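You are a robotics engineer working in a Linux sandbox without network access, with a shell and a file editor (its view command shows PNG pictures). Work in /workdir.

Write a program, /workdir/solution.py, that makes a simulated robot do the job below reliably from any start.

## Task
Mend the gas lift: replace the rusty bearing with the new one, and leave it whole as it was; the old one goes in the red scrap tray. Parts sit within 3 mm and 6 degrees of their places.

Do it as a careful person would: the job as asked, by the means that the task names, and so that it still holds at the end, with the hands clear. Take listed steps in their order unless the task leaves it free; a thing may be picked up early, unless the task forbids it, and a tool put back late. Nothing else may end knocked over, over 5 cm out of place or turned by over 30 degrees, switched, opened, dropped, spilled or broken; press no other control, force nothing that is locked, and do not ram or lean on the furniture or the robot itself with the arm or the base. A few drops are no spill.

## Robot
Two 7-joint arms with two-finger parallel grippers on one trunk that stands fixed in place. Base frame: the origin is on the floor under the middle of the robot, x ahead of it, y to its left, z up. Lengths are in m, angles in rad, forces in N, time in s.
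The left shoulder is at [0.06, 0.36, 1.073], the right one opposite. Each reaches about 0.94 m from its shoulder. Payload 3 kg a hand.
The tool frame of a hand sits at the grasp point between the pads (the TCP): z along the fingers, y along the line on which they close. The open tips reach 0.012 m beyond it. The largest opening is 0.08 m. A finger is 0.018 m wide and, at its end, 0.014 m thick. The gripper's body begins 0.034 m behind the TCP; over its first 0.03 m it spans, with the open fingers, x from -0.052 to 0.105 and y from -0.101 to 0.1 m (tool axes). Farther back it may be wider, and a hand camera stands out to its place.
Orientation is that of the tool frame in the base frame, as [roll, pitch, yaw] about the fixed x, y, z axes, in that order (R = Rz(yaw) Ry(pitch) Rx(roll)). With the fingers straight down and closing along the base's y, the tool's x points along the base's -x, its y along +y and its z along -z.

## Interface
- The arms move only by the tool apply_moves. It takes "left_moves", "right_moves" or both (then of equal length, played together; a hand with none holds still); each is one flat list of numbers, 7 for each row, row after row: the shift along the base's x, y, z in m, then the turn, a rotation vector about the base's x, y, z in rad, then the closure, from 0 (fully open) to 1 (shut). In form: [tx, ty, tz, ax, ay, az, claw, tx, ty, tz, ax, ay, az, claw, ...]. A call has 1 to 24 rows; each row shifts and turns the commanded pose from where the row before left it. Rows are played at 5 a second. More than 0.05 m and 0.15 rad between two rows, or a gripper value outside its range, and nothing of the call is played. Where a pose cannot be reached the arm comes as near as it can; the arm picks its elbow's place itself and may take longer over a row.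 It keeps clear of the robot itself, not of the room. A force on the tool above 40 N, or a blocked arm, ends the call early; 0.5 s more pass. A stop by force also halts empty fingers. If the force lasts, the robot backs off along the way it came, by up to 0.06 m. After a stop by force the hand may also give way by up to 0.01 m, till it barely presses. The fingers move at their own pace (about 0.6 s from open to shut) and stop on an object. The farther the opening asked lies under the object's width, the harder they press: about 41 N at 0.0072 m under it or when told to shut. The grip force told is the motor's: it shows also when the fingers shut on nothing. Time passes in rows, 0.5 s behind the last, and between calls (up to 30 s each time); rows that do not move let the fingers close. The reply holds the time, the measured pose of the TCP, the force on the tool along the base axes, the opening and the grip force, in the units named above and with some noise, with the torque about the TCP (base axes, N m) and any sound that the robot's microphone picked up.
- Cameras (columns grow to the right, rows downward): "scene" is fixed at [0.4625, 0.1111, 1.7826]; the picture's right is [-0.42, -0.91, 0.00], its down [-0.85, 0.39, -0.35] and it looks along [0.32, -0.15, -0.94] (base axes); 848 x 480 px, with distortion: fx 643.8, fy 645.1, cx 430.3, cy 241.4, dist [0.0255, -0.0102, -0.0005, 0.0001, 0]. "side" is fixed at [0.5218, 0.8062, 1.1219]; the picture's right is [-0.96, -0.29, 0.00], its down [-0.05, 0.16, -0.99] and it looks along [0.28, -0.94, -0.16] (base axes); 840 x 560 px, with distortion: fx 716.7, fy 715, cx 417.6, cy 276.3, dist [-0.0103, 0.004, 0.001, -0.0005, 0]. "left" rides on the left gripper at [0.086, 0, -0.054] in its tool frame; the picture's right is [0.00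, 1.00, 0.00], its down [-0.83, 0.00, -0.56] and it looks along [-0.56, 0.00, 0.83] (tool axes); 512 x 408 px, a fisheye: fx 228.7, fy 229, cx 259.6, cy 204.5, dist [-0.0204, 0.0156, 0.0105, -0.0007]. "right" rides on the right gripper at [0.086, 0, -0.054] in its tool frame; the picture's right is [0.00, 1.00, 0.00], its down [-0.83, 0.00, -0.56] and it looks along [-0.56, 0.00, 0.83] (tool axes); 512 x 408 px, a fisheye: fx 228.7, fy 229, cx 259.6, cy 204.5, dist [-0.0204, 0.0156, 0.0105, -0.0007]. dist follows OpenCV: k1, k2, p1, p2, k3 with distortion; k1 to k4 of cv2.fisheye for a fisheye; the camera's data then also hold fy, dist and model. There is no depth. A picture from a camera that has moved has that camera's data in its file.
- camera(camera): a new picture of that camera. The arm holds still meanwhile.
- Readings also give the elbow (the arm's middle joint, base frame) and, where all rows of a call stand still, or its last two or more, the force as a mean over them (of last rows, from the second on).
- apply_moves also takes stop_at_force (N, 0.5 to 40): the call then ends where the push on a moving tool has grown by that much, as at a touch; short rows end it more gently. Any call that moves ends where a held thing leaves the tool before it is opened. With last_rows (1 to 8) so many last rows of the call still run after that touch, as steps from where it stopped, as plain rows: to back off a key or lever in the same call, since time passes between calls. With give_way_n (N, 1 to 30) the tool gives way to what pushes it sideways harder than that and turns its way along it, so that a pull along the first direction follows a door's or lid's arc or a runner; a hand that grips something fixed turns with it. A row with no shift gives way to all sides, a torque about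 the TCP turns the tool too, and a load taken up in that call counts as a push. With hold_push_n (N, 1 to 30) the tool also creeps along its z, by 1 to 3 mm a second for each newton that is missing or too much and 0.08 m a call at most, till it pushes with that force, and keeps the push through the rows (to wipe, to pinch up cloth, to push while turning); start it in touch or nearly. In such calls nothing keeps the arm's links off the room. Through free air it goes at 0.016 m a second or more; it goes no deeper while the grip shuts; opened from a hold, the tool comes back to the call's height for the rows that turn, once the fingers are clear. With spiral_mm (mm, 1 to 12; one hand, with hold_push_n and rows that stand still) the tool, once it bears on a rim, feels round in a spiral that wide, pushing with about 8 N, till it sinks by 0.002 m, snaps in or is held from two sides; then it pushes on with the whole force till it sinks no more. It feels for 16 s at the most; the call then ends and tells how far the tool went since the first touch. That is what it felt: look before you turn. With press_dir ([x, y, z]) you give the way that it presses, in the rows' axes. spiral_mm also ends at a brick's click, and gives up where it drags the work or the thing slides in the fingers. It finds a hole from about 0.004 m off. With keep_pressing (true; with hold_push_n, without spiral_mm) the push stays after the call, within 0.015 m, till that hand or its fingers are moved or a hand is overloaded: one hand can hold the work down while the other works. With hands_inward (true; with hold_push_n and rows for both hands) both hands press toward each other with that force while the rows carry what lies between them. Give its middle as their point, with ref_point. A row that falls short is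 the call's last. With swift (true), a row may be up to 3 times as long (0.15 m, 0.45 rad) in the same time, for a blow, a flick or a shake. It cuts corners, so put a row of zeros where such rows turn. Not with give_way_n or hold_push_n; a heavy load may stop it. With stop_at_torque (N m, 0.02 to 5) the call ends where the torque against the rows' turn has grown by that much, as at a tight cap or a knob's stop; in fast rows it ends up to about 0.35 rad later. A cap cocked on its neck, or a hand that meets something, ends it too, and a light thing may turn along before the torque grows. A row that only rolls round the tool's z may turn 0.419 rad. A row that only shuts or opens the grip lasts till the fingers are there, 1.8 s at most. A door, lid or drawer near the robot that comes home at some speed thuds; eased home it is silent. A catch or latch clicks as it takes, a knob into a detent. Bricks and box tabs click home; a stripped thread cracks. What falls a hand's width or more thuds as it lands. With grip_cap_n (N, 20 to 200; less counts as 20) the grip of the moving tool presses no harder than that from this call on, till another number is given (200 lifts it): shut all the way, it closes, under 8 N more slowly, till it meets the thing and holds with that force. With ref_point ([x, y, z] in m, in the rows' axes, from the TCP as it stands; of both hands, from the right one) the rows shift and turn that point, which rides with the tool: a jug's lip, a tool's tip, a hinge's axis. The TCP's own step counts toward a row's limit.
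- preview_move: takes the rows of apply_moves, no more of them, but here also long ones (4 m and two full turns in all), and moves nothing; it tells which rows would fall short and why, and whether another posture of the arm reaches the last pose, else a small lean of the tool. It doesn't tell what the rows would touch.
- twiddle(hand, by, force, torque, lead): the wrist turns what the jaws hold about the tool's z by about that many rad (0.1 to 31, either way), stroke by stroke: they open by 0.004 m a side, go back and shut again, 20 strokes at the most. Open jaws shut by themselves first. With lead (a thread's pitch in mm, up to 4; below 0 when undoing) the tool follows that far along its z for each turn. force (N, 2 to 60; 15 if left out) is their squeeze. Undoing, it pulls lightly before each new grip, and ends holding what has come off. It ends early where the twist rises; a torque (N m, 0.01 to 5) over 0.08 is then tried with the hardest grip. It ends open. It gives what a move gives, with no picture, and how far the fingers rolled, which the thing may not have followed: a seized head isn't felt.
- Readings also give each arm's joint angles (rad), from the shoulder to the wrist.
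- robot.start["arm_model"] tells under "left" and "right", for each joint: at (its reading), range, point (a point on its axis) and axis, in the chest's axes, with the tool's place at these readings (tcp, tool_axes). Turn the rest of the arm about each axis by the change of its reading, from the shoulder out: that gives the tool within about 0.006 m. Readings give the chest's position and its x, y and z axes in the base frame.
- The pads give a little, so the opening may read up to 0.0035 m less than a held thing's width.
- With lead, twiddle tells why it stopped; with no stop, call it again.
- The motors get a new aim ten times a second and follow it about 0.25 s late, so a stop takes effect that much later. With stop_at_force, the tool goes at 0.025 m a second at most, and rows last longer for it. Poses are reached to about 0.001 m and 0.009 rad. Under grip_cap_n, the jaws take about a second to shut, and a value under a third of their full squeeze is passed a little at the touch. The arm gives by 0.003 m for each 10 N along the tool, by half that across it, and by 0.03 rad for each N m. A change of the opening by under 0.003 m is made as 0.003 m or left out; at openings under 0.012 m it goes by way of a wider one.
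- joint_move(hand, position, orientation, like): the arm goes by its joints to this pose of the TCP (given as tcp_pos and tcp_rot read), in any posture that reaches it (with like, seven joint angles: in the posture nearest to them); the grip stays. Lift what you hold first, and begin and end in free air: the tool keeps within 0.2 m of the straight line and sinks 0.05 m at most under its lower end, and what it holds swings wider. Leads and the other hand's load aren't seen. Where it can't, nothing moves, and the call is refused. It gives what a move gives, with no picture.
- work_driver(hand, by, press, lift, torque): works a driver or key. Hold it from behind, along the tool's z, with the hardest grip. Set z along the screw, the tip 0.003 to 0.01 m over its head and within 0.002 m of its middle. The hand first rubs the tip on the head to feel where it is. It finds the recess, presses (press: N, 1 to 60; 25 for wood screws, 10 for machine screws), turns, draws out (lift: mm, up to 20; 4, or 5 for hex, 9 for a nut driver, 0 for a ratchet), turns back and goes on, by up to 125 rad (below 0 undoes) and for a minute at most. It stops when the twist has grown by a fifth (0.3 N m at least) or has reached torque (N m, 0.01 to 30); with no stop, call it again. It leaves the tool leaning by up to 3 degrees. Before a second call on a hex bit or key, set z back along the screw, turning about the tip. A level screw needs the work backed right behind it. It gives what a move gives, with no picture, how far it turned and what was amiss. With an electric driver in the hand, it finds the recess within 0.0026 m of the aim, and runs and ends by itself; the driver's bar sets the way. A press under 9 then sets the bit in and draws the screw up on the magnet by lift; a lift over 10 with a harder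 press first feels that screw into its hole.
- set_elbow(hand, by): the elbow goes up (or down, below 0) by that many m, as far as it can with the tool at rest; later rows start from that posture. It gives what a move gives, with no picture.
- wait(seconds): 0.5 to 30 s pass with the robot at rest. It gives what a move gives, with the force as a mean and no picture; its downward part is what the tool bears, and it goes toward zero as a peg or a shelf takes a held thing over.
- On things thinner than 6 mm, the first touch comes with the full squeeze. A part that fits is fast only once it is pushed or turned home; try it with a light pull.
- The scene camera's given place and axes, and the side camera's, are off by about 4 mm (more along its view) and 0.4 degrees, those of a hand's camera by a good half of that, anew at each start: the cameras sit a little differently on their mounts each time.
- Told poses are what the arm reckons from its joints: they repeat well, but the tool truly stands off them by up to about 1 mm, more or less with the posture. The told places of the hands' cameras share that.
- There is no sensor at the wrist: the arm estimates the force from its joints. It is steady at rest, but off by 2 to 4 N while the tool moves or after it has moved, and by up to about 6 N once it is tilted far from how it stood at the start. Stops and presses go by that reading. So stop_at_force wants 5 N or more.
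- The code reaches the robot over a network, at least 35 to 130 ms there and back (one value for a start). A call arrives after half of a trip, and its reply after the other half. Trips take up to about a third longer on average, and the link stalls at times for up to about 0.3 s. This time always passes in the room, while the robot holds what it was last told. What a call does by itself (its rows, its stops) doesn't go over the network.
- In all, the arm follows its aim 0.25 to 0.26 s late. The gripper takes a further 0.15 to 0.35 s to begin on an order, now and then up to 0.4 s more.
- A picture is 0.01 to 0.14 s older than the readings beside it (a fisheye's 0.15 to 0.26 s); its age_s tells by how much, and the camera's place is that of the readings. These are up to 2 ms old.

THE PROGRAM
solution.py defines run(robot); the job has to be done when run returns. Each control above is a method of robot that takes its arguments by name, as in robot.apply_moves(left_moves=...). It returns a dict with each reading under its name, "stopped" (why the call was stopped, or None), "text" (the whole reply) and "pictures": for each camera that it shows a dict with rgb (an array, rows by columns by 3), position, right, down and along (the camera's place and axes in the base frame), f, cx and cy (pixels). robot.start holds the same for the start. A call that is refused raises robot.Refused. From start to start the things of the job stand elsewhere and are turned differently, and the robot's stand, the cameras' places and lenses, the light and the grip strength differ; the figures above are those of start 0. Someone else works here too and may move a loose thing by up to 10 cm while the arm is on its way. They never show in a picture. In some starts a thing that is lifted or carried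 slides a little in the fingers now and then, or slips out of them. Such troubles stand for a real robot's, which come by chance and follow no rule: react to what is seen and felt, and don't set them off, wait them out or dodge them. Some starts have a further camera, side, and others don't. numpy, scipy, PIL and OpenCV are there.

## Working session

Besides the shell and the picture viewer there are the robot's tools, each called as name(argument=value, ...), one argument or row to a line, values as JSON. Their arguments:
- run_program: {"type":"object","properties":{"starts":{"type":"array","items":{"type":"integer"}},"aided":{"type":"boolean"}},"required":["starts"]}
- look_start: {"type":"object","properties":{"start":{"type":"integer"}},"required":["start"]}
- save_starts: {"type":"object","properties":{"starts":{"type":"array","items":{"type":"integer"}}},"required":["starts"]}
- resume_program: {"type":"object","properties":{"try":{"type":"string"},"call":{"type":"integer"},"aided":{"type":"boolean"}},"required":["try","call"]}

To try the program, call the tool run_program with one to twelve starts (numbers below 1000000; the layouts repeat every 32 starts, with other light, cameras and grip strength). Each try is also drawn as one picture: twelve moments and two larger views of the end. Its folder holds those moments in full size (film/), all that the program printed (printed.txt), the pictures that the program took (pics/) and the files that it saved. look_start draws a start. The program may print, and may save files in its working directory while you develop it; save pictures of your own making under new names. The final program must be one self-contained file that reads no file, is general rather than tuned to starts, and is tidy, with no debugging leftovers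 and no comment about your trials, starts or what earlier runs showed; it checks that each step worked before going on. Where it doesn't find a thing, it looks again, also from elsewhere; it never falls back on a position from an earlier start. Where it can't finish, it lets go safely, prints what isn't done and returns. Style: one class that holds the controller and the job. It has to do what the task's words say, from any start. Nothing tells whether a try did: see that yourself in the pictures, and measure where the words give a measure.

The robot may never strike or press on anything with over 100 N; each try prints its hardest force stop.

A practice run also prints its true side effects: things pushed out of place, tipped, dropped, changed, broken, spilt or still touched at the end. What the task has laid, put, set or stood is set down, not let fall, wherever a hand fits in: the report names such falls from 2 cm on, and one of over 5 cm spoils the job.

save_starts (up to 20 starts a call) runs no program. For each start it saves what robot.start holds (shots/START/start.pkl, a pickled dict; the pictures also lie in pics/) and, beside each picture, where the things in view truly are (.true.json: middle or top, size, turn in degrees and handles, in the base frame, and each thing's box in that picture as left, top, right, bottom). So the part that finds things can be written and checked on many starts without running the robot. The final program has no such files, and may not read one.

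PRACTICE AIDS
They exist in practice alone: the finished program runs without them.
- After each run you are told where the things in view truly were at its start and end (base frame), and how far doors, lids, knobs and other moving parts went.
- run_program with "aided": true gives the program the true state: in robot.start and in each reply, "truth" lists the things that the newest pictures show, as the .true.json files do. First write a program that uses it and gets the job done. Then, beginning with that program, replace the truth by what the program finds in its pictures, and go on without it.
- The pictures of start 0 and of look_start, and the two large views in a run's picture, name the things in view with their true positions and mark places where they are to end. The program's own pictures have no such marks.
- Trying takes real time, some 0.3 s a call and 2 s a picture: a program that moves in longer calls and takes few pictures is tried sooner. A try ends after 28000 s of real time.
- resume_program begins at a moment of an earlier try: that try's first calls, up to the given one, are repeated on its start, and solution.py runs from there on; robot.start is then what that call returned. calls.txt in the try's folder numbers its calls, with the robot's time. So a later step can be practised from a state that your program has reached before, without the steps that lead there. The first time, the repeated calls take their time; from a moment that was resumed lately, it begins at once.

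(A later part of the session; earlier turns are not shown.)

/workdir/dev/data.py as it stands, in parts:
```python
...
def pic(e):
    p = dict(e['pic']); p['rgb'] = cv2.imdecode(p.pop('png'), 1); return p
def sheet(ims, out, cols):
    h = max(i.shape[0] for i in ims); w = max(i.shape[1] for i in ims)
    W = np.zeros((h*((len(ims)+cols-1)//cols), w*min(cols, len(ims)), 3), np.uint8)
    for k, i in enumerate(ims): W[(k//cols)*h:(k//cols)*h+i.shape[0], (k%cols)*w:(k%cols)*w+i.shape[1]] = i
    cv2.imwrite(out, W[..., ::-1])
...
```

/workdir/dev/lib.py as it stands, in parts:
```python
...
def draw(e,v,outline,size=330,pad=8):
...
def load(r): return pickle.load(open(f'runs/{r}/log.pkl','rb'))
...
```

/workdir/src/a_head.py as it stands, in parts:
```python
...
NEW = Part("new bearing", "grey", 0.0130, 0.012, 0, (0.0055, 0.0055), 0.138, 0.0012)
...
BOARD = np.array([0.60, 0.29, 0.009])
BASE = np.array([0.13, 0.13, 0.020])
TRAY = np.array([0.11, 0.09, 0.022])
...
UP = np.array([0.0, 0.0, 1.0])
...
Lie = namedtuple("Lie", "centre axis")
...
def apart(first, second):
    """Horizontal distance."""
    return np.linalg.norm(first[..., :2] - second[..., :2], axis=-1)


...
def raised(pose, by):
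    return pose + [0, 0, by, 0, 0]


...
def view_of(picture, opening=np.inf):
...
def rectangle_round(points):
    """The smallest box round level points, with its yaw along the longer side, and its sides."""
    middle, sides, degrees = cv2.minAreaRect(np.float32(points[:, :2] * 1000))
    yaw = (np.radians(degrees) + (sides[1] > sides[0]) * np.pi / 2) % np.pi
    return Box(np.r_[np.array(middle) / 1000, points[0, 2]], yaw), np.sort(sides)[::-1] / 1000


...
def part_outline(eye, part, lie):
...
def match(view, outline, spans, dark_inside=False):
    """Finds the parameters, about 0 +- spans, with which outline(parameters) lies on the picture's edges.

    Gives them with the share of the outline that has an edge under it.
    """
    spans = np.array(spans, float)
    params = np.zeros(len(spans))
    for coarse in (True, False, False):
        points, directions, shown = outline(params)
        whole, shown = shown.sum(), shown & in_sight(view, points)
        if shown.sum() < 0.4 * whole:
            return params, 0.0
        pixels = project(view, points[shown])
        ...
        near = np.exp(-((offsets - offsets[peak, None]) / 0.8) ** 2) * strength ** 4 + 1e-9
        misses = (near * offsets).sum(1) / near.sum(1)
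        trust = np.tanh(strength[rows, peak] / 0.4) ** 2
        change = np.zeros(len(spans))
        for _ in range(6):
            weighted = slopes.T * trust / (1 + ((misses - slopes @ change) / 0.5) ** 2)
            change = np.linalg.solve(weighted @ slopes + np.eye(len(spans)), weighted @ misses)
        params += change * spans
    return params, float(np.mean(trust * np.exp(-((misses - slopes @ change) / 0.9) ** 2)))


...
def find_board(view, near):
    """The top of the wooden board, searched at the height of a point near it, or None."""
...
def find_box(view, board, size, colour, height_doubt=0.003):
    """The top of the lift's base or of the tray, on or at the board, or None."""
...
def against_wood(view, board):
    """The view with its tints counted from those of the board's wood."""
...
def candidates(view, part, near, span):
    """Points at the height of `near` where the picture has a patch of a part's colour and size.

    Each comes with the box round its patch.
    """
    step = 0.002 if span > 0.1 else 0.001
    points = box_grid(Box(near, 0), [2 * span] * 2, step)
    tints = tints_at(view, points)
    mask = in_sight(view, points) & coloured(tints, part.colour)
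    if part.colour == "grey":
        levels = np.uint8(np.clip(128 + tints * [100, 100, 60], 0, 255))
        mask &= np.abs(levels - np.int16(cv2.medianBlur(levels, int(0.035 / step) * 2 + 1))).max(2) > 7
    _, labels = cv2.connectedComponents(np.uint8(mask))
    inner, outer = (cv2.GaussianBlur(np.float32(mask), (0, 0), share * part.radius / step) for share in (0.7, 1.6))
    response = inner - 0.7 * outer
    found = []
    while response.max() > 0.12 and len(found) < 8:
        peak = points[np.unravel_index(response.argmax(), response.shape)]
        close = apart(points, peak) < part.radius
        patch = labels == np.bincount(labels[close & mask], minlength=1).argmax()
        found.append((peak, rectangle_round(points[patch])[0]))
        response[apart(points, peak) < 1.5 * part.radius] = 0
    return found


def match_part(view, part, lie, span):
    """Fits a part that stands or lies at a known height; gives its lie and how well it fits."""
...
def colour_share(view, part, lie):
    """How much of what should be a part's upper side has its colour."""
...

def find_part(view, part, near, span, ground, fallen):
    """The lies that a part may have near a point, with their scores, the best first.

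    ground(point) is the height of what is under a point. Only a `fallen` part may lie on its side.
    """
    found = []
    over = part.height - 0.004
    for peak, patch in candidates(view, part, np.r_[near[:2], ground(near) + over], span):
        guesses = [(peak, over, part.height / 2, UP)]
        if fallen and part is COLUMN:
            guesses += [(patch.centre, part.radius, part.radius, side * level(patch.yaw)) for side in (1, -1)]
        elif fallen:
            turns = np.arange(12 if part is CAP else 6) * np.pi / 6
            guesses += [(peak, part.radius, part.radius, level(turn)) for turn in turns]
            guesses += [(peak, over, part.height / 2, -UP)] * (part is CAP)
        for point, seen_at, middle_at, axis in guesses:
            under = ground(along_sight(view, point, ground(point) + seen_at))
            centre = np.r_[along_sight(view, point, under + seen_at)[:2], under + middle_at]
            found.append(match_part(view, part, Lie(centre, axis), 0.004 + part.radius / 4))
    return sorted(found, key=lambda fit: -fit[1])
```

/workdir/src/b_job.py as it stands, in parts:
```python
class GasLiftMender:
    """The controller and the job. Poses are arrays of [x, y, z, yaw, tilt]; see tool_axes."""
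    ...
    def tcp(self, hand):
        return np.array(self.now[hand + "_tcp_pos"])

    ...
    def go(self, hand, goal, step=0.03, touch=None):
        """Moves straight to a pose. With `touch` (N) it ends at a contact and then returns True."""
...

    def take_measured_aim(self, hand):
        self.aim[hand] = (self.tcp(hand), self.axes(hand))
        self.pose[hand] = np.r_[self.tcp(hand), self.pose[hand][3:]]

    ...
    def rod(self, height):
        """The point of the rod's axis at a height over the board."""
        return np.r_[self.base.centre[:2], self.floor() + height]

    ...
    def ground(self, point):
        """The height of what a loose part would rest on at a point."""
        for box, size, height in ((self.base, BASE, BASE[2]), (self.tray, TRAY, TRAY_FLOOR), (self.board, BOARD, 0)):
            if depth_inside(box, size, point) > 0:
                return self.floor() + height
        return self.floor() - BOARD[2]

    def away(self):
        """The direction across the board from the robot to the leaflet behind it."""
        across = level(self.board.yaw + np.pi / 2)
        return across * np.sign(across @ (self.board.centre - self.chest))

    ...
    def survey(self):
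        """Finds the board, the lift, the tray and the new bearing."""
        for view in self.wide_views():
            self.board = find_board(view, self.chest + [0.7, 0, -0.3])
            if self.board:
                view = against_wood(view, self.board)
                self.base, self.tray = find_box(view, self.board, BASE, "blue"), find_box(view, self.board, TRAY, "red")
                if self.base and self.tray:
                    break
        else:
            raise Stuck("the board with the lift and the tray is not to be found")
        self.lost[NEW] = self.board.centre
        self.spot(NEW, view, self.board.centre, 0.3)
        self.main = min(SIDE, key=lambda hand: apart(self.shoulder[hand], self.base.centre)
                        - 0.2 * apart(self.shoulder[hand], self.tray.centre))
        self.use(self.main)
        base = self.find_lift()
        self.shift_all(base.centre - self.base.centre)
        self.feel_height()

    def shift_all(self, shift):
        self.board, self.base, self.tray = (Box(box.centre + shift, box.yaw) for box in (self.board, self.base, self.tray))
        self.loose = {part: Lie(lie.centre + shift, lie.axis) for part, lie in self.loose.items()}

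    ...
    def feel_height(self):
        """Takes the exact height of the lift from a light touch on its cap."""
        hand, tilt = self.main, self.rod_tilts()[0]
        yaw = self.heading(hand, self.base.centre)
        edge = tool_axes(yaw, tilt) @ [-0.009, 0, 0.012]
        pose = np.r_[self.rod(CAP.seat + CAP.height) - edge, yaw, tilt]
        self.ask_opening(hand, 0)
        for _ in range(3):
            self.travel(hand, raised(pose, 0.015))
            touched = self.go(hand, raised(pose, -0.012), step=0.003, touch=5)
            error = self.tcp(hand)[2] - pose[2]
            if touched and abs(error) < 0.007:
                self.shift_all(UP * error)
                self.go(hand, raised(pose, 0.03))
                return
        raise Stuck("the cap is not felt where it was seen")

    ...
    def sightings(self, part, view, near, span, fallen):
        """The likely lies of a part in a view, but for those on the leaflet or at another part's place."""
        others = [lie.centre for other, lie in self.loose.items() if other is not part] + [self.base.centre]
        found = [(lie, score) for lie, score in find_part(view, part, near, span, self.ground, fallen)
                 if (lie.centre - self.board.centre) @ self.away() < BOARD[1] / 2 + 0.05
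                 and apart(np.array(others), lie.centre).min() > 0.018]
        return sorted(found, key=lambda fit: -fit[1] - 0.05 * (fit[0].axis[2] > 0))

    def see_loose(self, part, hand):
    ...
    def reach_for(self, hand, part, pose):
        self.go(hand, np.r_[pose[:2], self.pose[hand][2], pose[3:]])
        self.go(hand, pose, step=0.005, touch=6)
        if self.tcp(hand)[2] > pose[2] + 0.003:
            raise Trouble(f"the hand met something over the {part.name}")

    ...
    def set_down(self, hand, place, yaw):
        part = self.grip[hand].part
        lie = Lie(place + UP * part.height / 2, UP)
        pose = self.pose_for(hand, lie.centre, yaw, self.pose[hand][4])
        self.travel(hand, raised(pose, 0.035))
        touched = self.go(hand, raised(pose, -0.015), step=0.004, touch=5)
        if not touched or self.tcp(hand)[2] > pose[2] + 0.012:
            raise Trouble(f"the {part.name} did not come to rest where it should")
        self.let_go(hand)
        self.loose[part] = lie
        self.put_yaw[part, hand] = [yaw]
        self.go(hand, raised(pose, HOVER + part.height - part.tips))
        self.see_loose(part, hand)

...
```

```bash
cd /workdir; cat dev/logtail.py; cat dev/build.sh; cat dev/lib.py; cat dev/t1.py dev/t2.py dev/t4.py; ls runs
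```

```text
import pickle, time, traceback
np.set_printoptions(precision=4, suppress=True, linewidth=200)
NAMES = {CAP: 'retaining cap', WASHER: 'nylon washer', COLUMN: 'lift column', OLD: 'rusty bearing', NEW: 'new bearing'}
class Spy:
    def __init__(self, robot): self.r = robot; self.start = robot.start; self.Refused = robot.Refused; self.n = 0; self.last = None; self.truth = {}
    def __getattr__(self, k):
        def call(**a):
            rep = getattr(self.r, k)(**a); self.n += 1; self.last = rep
            for t in rep.get('truth') or []: self.truth[t['name']] = t
            return rep
        return call
class Logged(GasLiftMender):
    def __init__(self, robot):
        super().__init__(Spy(robot)); self.log = []; self.verbose = False
    def say(self, *a): print('  [%d t=%.0f]' % (self.robot.n, self.now['time_s']), *a)
    def picture(self, cam):
        v = super().picture(cam); p = dict(self.robot.last['pictures'][cam]); p['png'] = cv2.imencode('.png', p.pop('rgb'))[1]
        import inspect; fr = [f.function for f in inspect.stack(0)[1:6] if f.function not in ('look', 'picture', 'wrap')]
        self.log.append(dict(cam=cam, tag=fr[0], by=fr, n=self.robot.n, pic=p, truth=dict(self.robot.truth), now={k: v for k, v in self.now.items() if k not in ('pictures', 'truth', 'arm_model')}, cal=dict(self.camera_error),
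            state=dict(board=self.board and tuple(self.board), base=self.base and tuple(self.base), tray=self.tray and tuple(self.tray), stack=[q.name for q in self.stack], loose={q.name: tuple(l) for q, l in self.loose.items()}, lost={q.name: l for q, l in self.lost.items()}, grip={h: g and (g.part.name, g.centre, g.axis) for h, g in self.grip.items()}, pose=dict(self.pose), main=self.main, claw=dict(self.claw), aim=dict(self.aim), cap_fast=self.cap_fast)))
        return v
    def play(self, hand, steps, **o):
        r = super().play(hand, steps, **o)
        if getattr(self, 'trace', None) is not None: self.trace.append('%.1f/%.0f' % (self.tcp(hand)[2]*1000 - 900, self.now[hand+'_wrist_force'][2]))
        heard = [l for l in self.now['text'].splitlines() if l.startswith('heard')]
        if heard or self.verbose or 'spiral_mm' in o or (r and "row's line" not in r): self.say(hand, self.tcp(hand), 'F', self.now[hand+'_wrist_force'], heard, 'SPIRAL' if 'spiral_mm' in o else '', r[30:90], ('dz %.1f' % (sum(s[2] for s in steps)*1000)) if self.verbose else '')
        return r
    def press_home(self):
        self.trace = []
        try: super().press_home()
        finally: self.say('press', ' '.join(self.trace)); self.trace = None
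    def err(self, part, lie):
        t = self.robot.truth.get(NAMES[part])
        return '' if t is None else 'err %s tilt %s' % (((lie.centre - t['centre'])*1000).round(1), t['tilt'])
    def spot(self, part, view, near, span, fallen=False):
        self.seen = None; ok = super().spot(part, view, near, span, fallen)
        self.say('spot', part.name, span, ok, [round(float(s), 2) for l, s in self.seen[:3]], *((self.loose[part].centre, self.loose[part].axis.round(2), self.err(part, self.loose[part])) if ok else ()))
        return ok
    def sightings(self, *a):
        self.seen = super().sightings(*a); return self.seen
    def on_rod(self, part, view):
        lie, s = match_part(view, part._replace(holes=(0, 0)), self.seated(part), 0.006)
        self.say('on_rod', part.name, round(s, 2), ((lie.centre - self.seated(part).centre)*1000).round(1)[:2], self.err(part, lie))
        return super().on_rod(part, view)
    def calibrate(self, hand):
        super().calibrate(hand); self.say('cal', hand, self.camera_error[hand]*1000)
    def shift_all(self, s):
        super().shift_all(s); self.say('shift', (s*1000).round(1), 'base', self.base.centre, 'floor %.4f' % self.floor())
    def see_tray(self, hand):
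        v = super().see_tray(hand); t = self.robot.truth.get('red scrap tray')
        self.say('tray', hand, self.tray.centre, t and ((self.tray.centre - t['top'])*1000).round(1)); return v
    def put_on(self):
        self.say('put_on', self.grip[self.main].part.name, (self.grip[self.main].centre*1000).round(1)); super().put_on()

def run(robot):
    m = Logged(robot)
    try: m.run(); print('END', m.now['time_s'], 'cpu', round(time.process_time()))
    except Exception: traceback.print_exc()
    finally: pickle.dump(m.log, open('log.pkl', 'wb'))
#!/bin/sh
# build.sh final | dev [extra]
cd /workdir
if [ "$1" = final ]; then cat src/a_head.py src/b_job.py src/c_tail.py > solution.py; else cat src/a_head.py src/b_job.py dev/logtail.py $2 > solution.py; fi
python3 -m py_compile solution.py && wc -l solution.py
import sys,time,json; sys.path.insert(0,'dev')
from data import *
exec(open('src/a_head.py').read())
NAMES = {CAP: 'retaining cap', WASHER: 'nylon washer', COLUMN: 'lift column', OLD: 'rusty bearing', NEW: 'new bearing'}
BYNAME={p.name:p for p in NAMES}
def rot(e): return Rotation.from_euler('xyz',e['now'][e['cam']+'_tcp_rot']).as_matrix()
def padcal(e):
    h=e['cam']; R=rot(e); v=view_of(pic(e)); v=v._replace(place=(v.place-e['now'][h+'_tcp_pos'])@R, axes=v.axes@R)
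    P,T,S=pads_outline(e['now'][h+'_gripper_width'])
    return match(v,lambda q:(P+q,T,S),[.007]*3,True)
def prep(L):
    C={}
    for e in L:
        if e['cam']!='scene' and e['cam'] not in C: C[e['cam']]=padcal(e)[0]
    t=L[-1]['truth']['gas lift parts board']; board=Box(np.r_[t['centre'][:2],.749],np.radians(t['yaw']))
    def view(e):
        v=view_of(pic(e),e['now'].get(e['cam']+'_gripper_width',np.inf))
        if e['cam']!='scene': v=v._replace(place=v.place-rot(e)@C[e['cam']])
        return against_wood(v,board)
    def ground_of(e):
        T=e['truth']; t=T['clamped gas cylinder']; base=Box(np.array(t['centre']),np.radians(t['yaw'])); t=T['red scrap tray']; tray=Box(np.array(t['top']),np.radians(t['yaw']))
        return lambda p: .749+(.02 if depth_inside(base,BASE,p)>0 else .004 if depth_inside(tray,TRAY,p)>0 else 0 if depth_inside(board,BOARD,p)>0 else -.009)
    return view,ground_of,board
def draw(e,v,outline,size=330,pad=8):
    P,T,S=outline; S=S&in_sight(v,P); px=project(v,P[S]); al=unit(project(v,(P+1e-4*T)[S])-px); n=np.column_stack([al[:,1],-al[:,0]])
    off=np.arange(-11,12)/4; c=sample(v.light,px[:,None]+off[:,None]*n[:,None]); st=np.linalg.norm((c[:,6:]-c[:,:-6])/(c.mean(1,keepdims=True)+.008),axis=2); o=off[3:-3]
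    pk=np.argmax(st*np.exp(-(o/2.5)**2),1); near=np.exp(-((o-o[pk,None])/.8)**2)*st**4+1e-9; ms=(near*o).sum(1)/near.sum(1); tr=np.tanh(st[np.arange(len(pk)),pk]/.4)**2
    lo=px.min(0)-pad; hi=px.max(0)+pad; m=(lo+hi)/2; w=(hi-lo).max()/2; s=size/(2*w)
    A=np.array([[s,0,-(m[0]-w)*s],[0,s,-(m[1]-w)*s]]); im=cv2.warpAffine(pic(e)['rgb'] if 'pic' in e else e['rgb'],A,(size,size),flags=cv2.INTER_CUBIC)
    for p,t,r in zip(px,tr,ms):
        cv2.circle(im,tuple(np.rint(A@np.r_[p,1]).astype(int)),2 if size>300 else 1,(0,0,255) if t<.5 else (255,0,0) if abs(r)>.7 else (0,255,0),-1)
    return im
def vlog(e):
    h=e['cam']; v=view_of(pic(e)) if h=='scene' else view_of(pic(e),0 if e['state']['grip'][h] else e['now'][h+'_gripper_width'])
    if h!='scene': v=v._replace(place=v.place-rot(e)@e['cal'].get(h,np.zeros(3)))
    return against_wood(v,Box(*e['state']['board'])) if e['state']['board'] else v
def load(r): return pickle.load(open(f'runs/{r}/log.pkl','rb'))
def seat(e,p): return Lie(np.r_[e['state']['base'][0][:2],e['state']['board'][0][2]+p.seat+p.height/2],UP)
import sys,time,json; sys.path.insert(0,'dev')
from data import *
exec(open('src/a_head.py').read())
def err(b,t,per,top): 
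    if b is None: return 'NONE'.ljust(28)
    c=np.array(t.get('centre',t.get('top'))); c[2]=top
    return ('%5.1f %5.1f %5.1f y%5.1f'%(*((b.centre-c)*1000),(np.degrees(b.yaw)-t['yaw']+per/2)%per-per/2)).ljust(28)
def test(name,v,T,near):
    b=find_board(v,near)
    if b is None: print(name,'no board'); return
    v=against_wood(v,b)
    g=lambda n:T.get(n,dict(centre=[9,9,9],yaw=0))
    print(name,err(b,g('gas lift parts board'),180,.749),err(find_box(v,b,BASE,'blue'),g('clamped gas cylinder'),90,.769),err(find_box(v,b,TRAY,'red'),g('red scrap tray'),180,.771))
if __name__=='__main__':
  for r,L in logs():
    test(r,view_of(pic(L[0])),L[-1]['truth']|L[1]['truth'],np.array([.75,0,.8]))
  for i in range(32):
    S=pickle.load(open(f'shots/{i}/start.pkl','rb')); T={}
    for f in glob.glob(f'shots/{i}/pics/*.true.json'):
        j=json.load(open(f)); T.update({t['name']:t for t in (j if isinstance(j,list) else j['things'])})
    test('shot%d'%i,view_of(S['pictures']['scene']),T,np.array([.75,0,.8]))
  print(time.process_time())
exec(open('dev/lib.py').read())
S={}
for r,L in logs():
    view,ground_of,board=prep(L)
    for e in L:
        if e['tag'] not in('loose','overview','survey','recover'): continue
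        v=view(e); g=ground_of(e)
        for part in ([BYNAME[e['part']]] if e['part'] else [NEW]):
            c=np.array(e['truth'][NAMES[part]]['centre']); t0=time.process_time()
            F=find_part(v,part,c+[.01,.01,0],.15 if e['tag']=='loose' else .35,g,e['tag'] in('loose','recover'))
            tol=.004 if e['cam']!='scene' else .025
            good=[s for l,s in F if apart(l.centre,c)<tol and l.axis[2]>0]; bad=[(s,l) for l,s in F if apart(l.centre,c)>=.025]; wrong=[s for l,s in F if apart(l.centre,c)<.025 and l.axis[2]<=0]
            S.setdefault((e['tag'],part.name),[]).append([max(good+[0]),bad[0][0] if bad else 0,max(wrong+[0]),time.process_time()-t0])
            if max(good+[0])<.45 or (bad and bad[0][0]>max(good+[0])-.15): print(r,e['tag'],part.name,np.round(S[e['tag'],part.name][-1],2),c,bad[:1])
for k,v in S.items(): v=np.array(v); print(k,len(v),'good min/med',v[:,0].min().round(2),np.median(v[:,0]).round(2),'bad max',v[:,1].max().round(2),'wrong pose med/max',np.median(v[:,2]).round(2),v[:,2].max().round(2),'margin',(v[:,0]-v[:,2]).min().round(2),'t',v[:,3].max().round(1))
exec(open('dev/lib.py').read())
E={}; A={}; ims=[]
for r,L in logs():
    view,ground_of,board=prep(L); rod=np.array(L[-1]['truth']['clamped gas cylinder']['centre'][:2]); row=[]; first=None
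    for e in L:
        if e['tag']!='stack': continue
        v=view(e); R=rot(e); ax=unit(R[:,0]*[1,1,0]); part=BYNAME[e['stack'][-1]]
        seated=lambda p:Lie(np.r_[rod,.749+p.seat+p.height/2],UP)
        l,s=match_part(v,part._replace(holes=(0,0)),seated(part),.005); d=l.centre-seated(part).centre; d=np.array([d@ax,d@R[:,1]])*1000
        if first is None:
            first=np.mean([[ (lambda k:[k@ax,k@R[:,1]])(match_part(v,p,seated(p),.005)[0].centre-seated(p).centre)] for p in (CAP,WASHER,COLUMN)],0)[0]*1000
        E.setdefault(part.name,[]).append(np.r_[d-first,s]); row.append('%s %.1f,%.1f'%(part.name[:3],*d))
        if r.endswith('t9'): ims.append(draw(e,v,part_outline(v.place,part,l)))
        nxt={OLD:[COLUMN,NEW],NEW:[COLUMN,OLD],COLUMN:[WASHER,CAP],WASHER:[CAP],CAP:[]}[part]
        for p in nxt: A.setdefault(p.name+' over '+part.name,[]).append(match_part(v,p._replace(holes=(0,0)),seated(p),.005)[1])
    print(r,first.round(1),' | '.join(row))
for k,v in E.items(): print(k,np.mean(v,0).round(2),np.std(v,0).round(2),np.min(v,0)[2].round(2))
for k,v in A.items(): print(k,np.max(v).round(2))
sheet(ims,'v/a.png',4)
003_start0
004_start0
005_start0
006_start0
007_start0
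008_start0
009_start0
010_start0
011_start0
012_start1
012_start2
013_start10
013_start3
013_start4
013_start5
013_start6
013_start7
013_start8
013_start9
014_start1
014_start10
015_start0
015_start11
015_start12
015_start13
015_start14
015_start15
015_start4
015_start5
```

```bash
cd /workdir; cat dev/data.py; cat > /tmp/q.py <<'EOF'
exec(open('dev/lib.py').read())
L=load('015_start15'); e=L[0]; print([ (x['cam'],x['tag']) for x in L])
e1=L[1]; v=view_of(pic(e)); b=find_board(v,np.array([.7,0,.773])); v=against_wood(v,b)
c=np.array(L[-1]['truth']['new bearing']['centre']); print('true',c,'board',b)
for p,patch in candidates(v,NEW,np.r_[b.centre[:2],b.centre[2]+.008],.3): print(p.round(3))
for l,s in find_part(v,NEW,b.centre,.3,lambda p:b.centre[2],False): print(l.centre.round(4),round(s,2),colour_share(v,NEW,l))
l,s=match_part(v,NEW,Lie(np.r_[c[:2],b.centre[2]+.006],UP),.007); print('true start',l.centre,s)
ims=[draw(e,v,part_outline(v.place,NEW,l),pad=14)]
for l,s in find_part(v,NEW,b.centre,.3,lambda p:b.centre[2],False):
    if apart(l.centre,c)<.03: ims.append(draw(e,v,part_outline(v.place,NEW,l),pad=14))
sheet(ims,'v/a.png',4)
EOF
python3 /tmp/q.py
```

```text
import pickle, glob, cv2, numpy as np
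from scipy.spatial.transform import Rotation
np.set_printoptions(precision=4, suppress=True, linewidth=200)
def logs(pattern='runs/01[23]_start*/log.pkl'):
    for f in sorted(glob.glob(pattern)):
        L = pickle.load(open(f, 'rb'))
        for e in L:
            e['run'] = f.split('/')[1]
        yield f.split('/')[1], L
def pic(e):
    p = dict(e['pic']); p['rgb'] = cv2.imdecode(p.pop('png'), 1); return p
def sheet(ims, out, cols):
    h = max(i.shape[0] for i in ims); w = max(i.shape[1] for i in ims)
    W = np.zeros((h*((len(ims)+cols-1)//cols), w*min(cols, len(ims)), 3), np.uint8)
    for k, i in enumerate(ims): W[(k//cols)*h:(k//cols)*h+i.shape[0], (k%cols)*w:(k%cols)*w+i.shape[1]] = i
    cv2.imwrite(out, W[..., ::-1])
def crop(rgb, box, s):
    return cv2.resize(rgb[box[1]:box[3], box[0]:box[2]], None, fx=s, fy=s, interpolation=cv2.INTER_CUBIC)
[('scene', 'wide_views'), ('left', 'calibrate'), ('left', 'look_down'), ('left', 'look_down'), ('left', 'take_stock'), ('scene', 'wide_views'), ('scene', 'wide_views'), ('left', 'look_down'), ('left', 'grip_top'), ('left', 'see_loose'), ('left', 'grip_top'), ('left', 'see_loose'), ('left', 'grip_top'), ('left', 'see_loose'), ('left', 'grip_top'), ('left', 'see_loose'), ('right', 'calibrate'), ('right', 'see_loose'), ('right', 'look_down'), ('right', 'see_loose'), ('right', 'look_down')]
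true [ 0.662 -0.047  0.755] board Box(centre=array([0.7501, 0.1011, 0.7449]), yaw=np.float64(1.5851294842708958))
[1.05  0.257 0.753]
[1.022 0.035 0.753]
[0.988 0.201 0.753]
[ 0.668 -0.051  0.753]
[ 0.908 -0.085  0.753]
[ 1.05  -0.153  0.753]
[1.034 0.151 0.753]
[ 0.91  -0.057  0.753]
[ 0.6673 -0.0502  0.7509] 0.67 1.0
[1.0248 0.039  0.7509] 0.44 1.0
[1.032  0.1608 0.7509] 0.36 1.0
[1.0463 0.2536 0.7509] 0.32 1.0
[0.9846 0.2012 0.7509] 0.25 1.0
[ 0.9081 -0.0566  0.7509] 0.17 1.0
[ 0.9065 -0.0863  0.7509] 0.16 1.0
[ 1.0485 -0.1551  0.7509] 0.16 1.0
true start [ 0.6675 -0.05    0.7509] 0.6536428920759646
```

```bash
cd /workdir; head -20 runs/015_start15/printed.txt | cut -c1-200; cat > /tmp/q.py <<'EOF'
exec(open('dev/lib.py').read())
exec(open('src/b_job.py').read())
L=load('015_start15'); e=L[0]
v=view_of(pic(e)); b=find_board(v,np.array([.7,0,.773])); v=against_wood(v,b)
m=GasLiftMender.__new__(GasLiftMender); m.board=b; m.base=find_box(v,b,BASE,'blue'); m.tray=find_box(v,b,TRAY,'red'); m.loose={}; m.chest=np.array([0,0,1.073])
print(m.base,m.tray,m.ground(b.centre))
for l,s in m.sightings(NEW,v,b.centre,.3,False): print(l.centre,s)
EOF
python3 /tmp/q.py
```

```text
  [6 t=14] spot new bearing 0.3 False [0.18, 0.17, 0.12]
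  [10 t=20] cal left [ 2.4844 -0.0112 -2.0618]
  [13 t=23] shift [-3.9  4.1 -1.8] base [0.7376 0.0729 0.7675] floor 0.7431
  [16 t=28] shift [0.  0.  5.9] base [0.7376 0.0729 0.7734] floor 0.7490
  [27 t=39] on_rod new bearing 0.2 [-5.4 -3.3] err [ 70.1 116.6 138. ] tilt 0
  [37 t=53] spot new bearing 0.1 True [0.69, 0.56, 0.53] [0.7158 0.0498 0.782 ] [-0.99  0.13  0.  ] err [53.8 96.8 27. ] tilt 0
  [41 t=58] on_rod cap 0.63 [ 1.1 -1.9] err [ 0.6 -1.  -0. ] tilt 0
  [45 t=65] left [0.7374 0.0702 0.9681] F [-0.6, -0.4, -0.3] ['heard: pop']   
  [52 t=75] spot cap 0.03 True [0.74, 0.14, 0.12] [0.7226 0.2228 0.757 ] [0. 0. 1.] err [ 0.6 -0.2 -0. ] tilt 0
  [56 t=81] on_rod washer 0.85 [-0.5  0.3] err [ 1.1 -0.7 -0. ] tilt 0
  [67 t=98] spot washer 0.03 True [0.73] [0.7841 0.2734 0.753 ] [0. 0. 1.] err [ 1.1  0.4 -0. ] tilt 0
  [71 t=103] on_rod column 0.7 [-0.3  0.2] err [ 1.3 -0.8  0.5] tilt 0
  [82 t=123] spot column 0.03 True [0.65] [0.8152 0.205  0.8015] [0. 0. 1.] err [ 1.2 -0.   0.5] tilt 0
  [86 t=127] on_rod rusty bearing 0.45 [ 1.  -0.5] err [ 2.7 -1.5 -0. ] tilt 0
  [98 t=145] spot rusty bearing 0.03 True [0.84] [ 0.6553 -0.1053  0.755 ] [0. 0. 1.] err [ 0.3 -0.3 -0. ] tilt 0
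  [104 t=158] cal right [ 3.2749 -2.4475 -5.0162]
  [108 t=163] spot rusty bearing 0.03 True [0.79] [ 0.656  -0.1044  0.755 ] [0. 0. 1.] err [ 1.   0.6 -0. ] tilt 0
  [116 t=173] tray right [ 0.7729 -0.1108  0.7681] [-0.1  0.2 15.1]
  [123 t=182] spot rusty bearing 0.03 True [0.66] [ 0.772  -0.1083  0.759 ] [0. 0. 1.] err [ 1.   0.7 -0. ] tilt 0
  [127 t=185] tray right [ 0.7734 -0.1107  0.7683] [ 0.4 -0.7 15.3]
Box(centre=array([0.7425, 0.0686, 0.7658]), yaw=np.float64(4.414024901727899)) Box(centre=array([ 0.7843, -0.125 ,  0.7631]), yaw=np.float64(3.155218326980392)) 0.7648956166742952
[ 0.6673 -0.0502  0.7509] 0.6692072347486749
[ 0.9121 -0.0548  0.7419] 0.18565053390432132
[ 0.911  -0.0875  0.7419] 0.16242627449388278
[0.9152 0.0609 0.7419] 0.10586912991156229
```

```bash
cd /workdir; ls -la --time-style=full-iso src solution.py runs/015_start15 | head -30; cat src/a_head.py src/b_job.py dev/logtail.py | diff - solution.py | head -40
```

```text
-rw-r--r-- 1 agent agent 55669 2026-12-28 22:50:21.236080787 +0000 solution.py

runs/015_start15:
total 8428
drwxr-xr-x  4 agent agent    4096 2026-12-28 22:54:41.944481823 +0000 .
drwxr-xr-x 31 agent agent    4096 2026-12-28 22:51:00.116471218 +0000 ..
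-rw-r--r--  1 agent agent    2660 1970-01-01 00:00:00.000000000 +0000 calls.txt
drwxr-xr-x  2 agent agent    4096 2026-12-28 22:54:41.928481822 +0000 film
-rw-r--r--  1 agent agent 1497382 1970-01-01 00:00:00.000000000 +0000 film.png
-rw-r--r--  1 agent agent 7046096 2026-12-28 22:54:28.232706070 +0000 log.pkl
drwxr-xr-x  2 agent agent    4096 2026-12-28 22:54:25.328018761 +0000 pics
-rw-r--r--  1 agent agent    1708 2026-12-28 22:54:28.229493655 +0000 printed.txt
-rw-r--r--  1 agent agent   55669 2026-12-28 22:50:47.265039443 +0000 solution.py

src:
total 68
drwxr-xr-x  2 agent agent  4096 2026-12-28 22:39:19.239213496 +0000 .
drwxr-xr-x 10 agent agent  4096 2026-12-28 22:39:19.292437714 +0000 ..
-rw-r--r--  1 agent agent 18280 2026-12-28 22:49:04.678417867 +0000 a_head.py
-rw-r--r--  1 agent agent 33016 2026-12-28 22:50:21.228022665 +0000 b_job.py
-rw-r--r--  1 agent agent    48 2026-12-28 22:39:19.241108879 +0000 c_tail.py
```

```bash
cd /workdir; cp -r src /tmp/src_before_fix; python3 - <<'EOF'
import re
a=open('src/a_head.py').read(); b=open('src/b_job.py').read()
def rep(s,old,new):
    assert s.count(old)==1,(s.count(old),old); return s.replace(old,new)
a=rep(a,"""    return params, float(np.mean(trust * np.exp(-((misses - slopes @ change) / 0.9) ** 2)))
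""","""    found = trust * np.exp(-((misses - slopes @ change) / 0.9) ** 2)
    return params, np.sqrt(abs(np.linalg.det(normals.T * found @ normals)) / (np.linalg.det(normals.T @ normals) + 1e-6))
""")
a=rep(a,"    Gives them with the share of the outline that has an edge under it.\n","    Gives them with the share of the outline that has an edge under it, all directions counting alike.\n")
a=rep(a,"""    Each comes with the box round its patch.
""","""    Each comes with the box round its patch, the likeliest first.
""")
a=rep(a,"""    found = []
    while response.max() > 0.12 and len(found) < 8:
""","""    while response.max() > 0.12:
""")
a=rep(a,"""        found.append((peak, rectangle_round(points[patch])[0]))
        response[apart(points, peak) < 1.5 * part.radius] = 0
    return found
""","""        yield peak, rectangle_round(points[patch])[0]
        response[apart(points, peak) < 1.5 * part.radius] = 0
""")
a=rep(a,"""def find_part(view, part, near, span, ground, fallen):""","""def find_part(view, part, near, span, ground, possible, fallen):""")
a=rep(a,"""    ground(point) is the height of what is under a point. Only a `fallen` part may lie on its side.
""","""    ground(point) is the height of what is under a point, and possible(point) tells whether the part
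    may be there. Only a `fallen` part may lie on its side.
""")
a=rep(a,"""    for peak, patch in candidates(view, part, np.r_[near[:2], ground(near) + over], span):
""","""    places = candidates(view, part, np.r_[near[:2], ground(near) + over], span)
    for peak, patch in itertools.islice((place for place in places if possible(place[0])), 12):
""")
a=rep(a,"""    return sorted(found, key=lambda fit: -fit[1])
""","""    return sorted((fit for fit in found if possible(fit[0].centre)), key=lambda fit: -fit[1] - 0.05 * (fit[0].axis[2] > 0))
""")
b=rep(b,'''        others = [lie.centre for other, lie in self.loose.items() if other is not part] + [self.base.centre]
        found = [(lie, score) for lie, score in find_part(view, part, near, span, self.ground, fallen)
                 if (lie.centre - self.board.centre) @ self.away() < BOARD[1] / 2 + 0.05
                 and apart(np.array(others), lie.centre).min() > 0.018]
        return sorted(found, key=lambda fit: -fit[1] - 0.05 * (fit[0].axis[2] > 0))
''','''        def possible(point):
            return ((point - self.board.centre) @ self.away() < BOARD[1] / 2 + 0.05
                    and apart(point, self.base.centre) > 0.022 + part.radius
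                    and all(apart(point, lie.centre) > other.radius + 0.004
                            for other, lie in self.loose.items() if other is not part))
        return find_part(view, part, near, span, self.ground, possible, fallen)
''')
b=rep(b,'''        self.lost[NEW] = self.board.centre
''','''        self.lost[NEW] = self.rod(0) - 0.1 * self.away()
''')
b=rep(b,'''        self.shift_all(base.centre - self.base.centre)
        self.feel_height()
''','''        self.shift_all(base.centre - self.rod(BASE[2]))
        self.base = base
        self.feel_height()
''')
b=rep(b,'''    def take_measured_aim(self, hand):''','''    def lower(self, hand, pose, beyond):
        """Goes gently down to a pose and `beyond` it till a touch; gives how far over the pose it ended.

        A stop well over the pose counts as a touch only when it comes twice at one height.
        """
        over = np.inf
        while self.go(hand, raised(pose, -beyond), step=0.004, touch=5.5):
            over, before = self.tcp(hand)[2] - pose[2], over
            if over < 0.003 or over > before - 0.002:
                break
        return self.tcp(hand)[2] - pose[2]

    def take_measured_aim(self, hand):''')
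b=rep(b,'''            touched = self.go(hand, raised(pose, -0.012), step=0.003, touch=5)
            error = self.tcp(hand)[2] - pose[2]
            if touched and abs(error) < 0.007:
''','''            error = self.lower(hand, pose, 0.012)
            if abs(error) < 0.008:
''')
b=rep(b,'''        self.go(hand, pose, step=0.005, touch=6)
        if self.tcp(hand)[2] > pose[2] + 0.003:
''','''        if self.lower(hand, pose, 0) > 0.003:
''')
b=rep(b,'''        touched = self.go(hand, raised(pose, -0.015), step=0.004, touch=5)
        if not touched or self.tcp(hand)[2] > pose[2] + 0.012:
''','''        if abs(self.lower(hand, pose, 0.016)) > 0.012:
''')
open('src/a_head.py','w').write(a); open('src/b_job.py','w').write(b)
EOF
sed -i 's/,g,e\[/,g,lambda p:p[0]<.96,e[/' dev/t2.py
(python3 dev/t1.py | awk '{print}' | cut -c1-100 | grep -c NONE; python3 dev/t4.py | tail -14) & python3 dev/t2.py | tail -30; wait
```

```text
1
013_start8 [ 1.8 -0.9] cap 1.8,-0.7 | was 1.8,0.6 | col 1.8,-0.8 | rus 3.7,-0.7 | new 1.7,-1.4 | col 1.9,-1.0 | was 1.6,-1.0 | cap 1.9,-0.7
013_start9 [ 1.2 -0.4] cap 1.5,-0.2 | was 1.8,-1.7 | col 2.3,0.3 | rus 2.0,-1.2 | new -0.2,-0.5 | col 1.9,0.3 | was 1.8,0.6 | cap 2.2,-0.4
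cap [0.17 0.03 0.61] [0.43 0.49 0.02] 0.57
washer [-0.02  0.02  0.83] [0.44 1.09 0.05] 0.71
column [ 0.04 -0.16  0.68] [0.81 0.87 0.07] 0.49
rusty bearing [ 0.43 -0.42  0.48] [0.76 0.96 0.05] 0.4
new bearing [-0.8  -0.28  0.52] [0.76 0.75 0.07] 0.35
cap over washer 0.0
washer over column 0.0
cap over column 0.0
column over rusty bearing 0.01
new bearing over rusty bearing 0.22
column over new bearing 0.05
rusty bearing over new bearing 0.0
012_start1 loose column [0.64 0.62 0.   0.41] [0.764 0.297 0.801] [(np.float64(0.6228465028351422), Lie(centre=array([0.5374, 0.3089, 0.7647]), axis=array([-0.0098, -1.    ,  0.    ])))]
012_start2 overview new bearing [0.   0.3  0.   0.17] [ 0.683 -0.102  0.755] [(np.float64(0.30161720505441436), Lie(centre=array([0.7377, 0.0336, 0.775 ]), axis=array([0., 0., 1.])))]
013_start4 recover rusty bearing [0.63 0.49 0.45 0.25] [0.74  0.117 0.755] [(np.float64(0.48978822747739), Lie(centre=array([0.6752, 0.4044, 0.755 ]), axis=array([0., 0., 1.])))]
013_start5 overview new bearing [0.   0.31 0.   0.15] [ 0.65  -0.061  0.755] [(np.float64(0.31042683623794365), Lie(centre=array([ 0.5267, -0.3183,  0.746 ]), axis=array([0., 0., 1.])))]
013_start6 overview new bearing [0.   0.35 0.   0.16] [ 0.718 -0.172  0.755] [(np.float64(0.3464263398452402), Lie(centre=array([ 0.5688, -0.3655,  0.746 ]), axis=array([0., 0., 1.])))]
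013_start8 overview new bearing [0.   0.31 0.   0.17] [ 0.678 -0.108  0.755] [(np.float64(0.305449920030004), Lie(centre=array([0.3786, 0.2543, 0.746 ]), axis=array([0., 0., 1.])))]
013_start9 loose column [0.42 0.25 0.   0.11] [0.822 0.289 0.801] [(np.float64(0.24991302678663463), Lie(centre=array([0.7759, 0.2832, 0.7737]), axis=array([0.4667, 0.8844, 0.    ])))]
('survey', 'new bearing') 10 good min/med 0.56 0.72 bad max 0.5 wrong pose med/max 0.0 0.0 margin 0.56 t 0.4
('overview', 'new bearing') 10 good min/med 0.0 0.65 bad max 0.42 wrong pose med/max 0.0 0.0 margin 0.0 t 0.2
('loose', 'cap') 19 good min/med 0.62 0.78 bad max 0.01 wrong pose med/max 0.59 0.64 margin 0.11 t 1.2
('loose', 'washer') 19 good min/med 0.69 0.76 bad max 0.41 wrong pose med/max 0.32 0.37 margin 0.36 t 1.9
('loose', 'column') 19 good min/med 0.42 0.65 bad max 0.62 wrong pose med/max 0.0 0.0 margin 0.42 t 0.4
('loose', 'rusty bearing') 25 good min/med 0.54 0.74 bad max 0.12 wrong pose med/max 0.39 0.43 margin 0.14 t 0.6
('loose', 'new bearing') 11 good min/med 0.56 0.63 bad max 0.42 wrong pose med/max 0.34 0.41 margin 0.21 t 2.1
('recover', 'rusty bearing') 2 good min/med 0.63 0.67 bad max 0.49 wrong pose med/max 0.44 0.45 margin 0.18 t 0.2
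```

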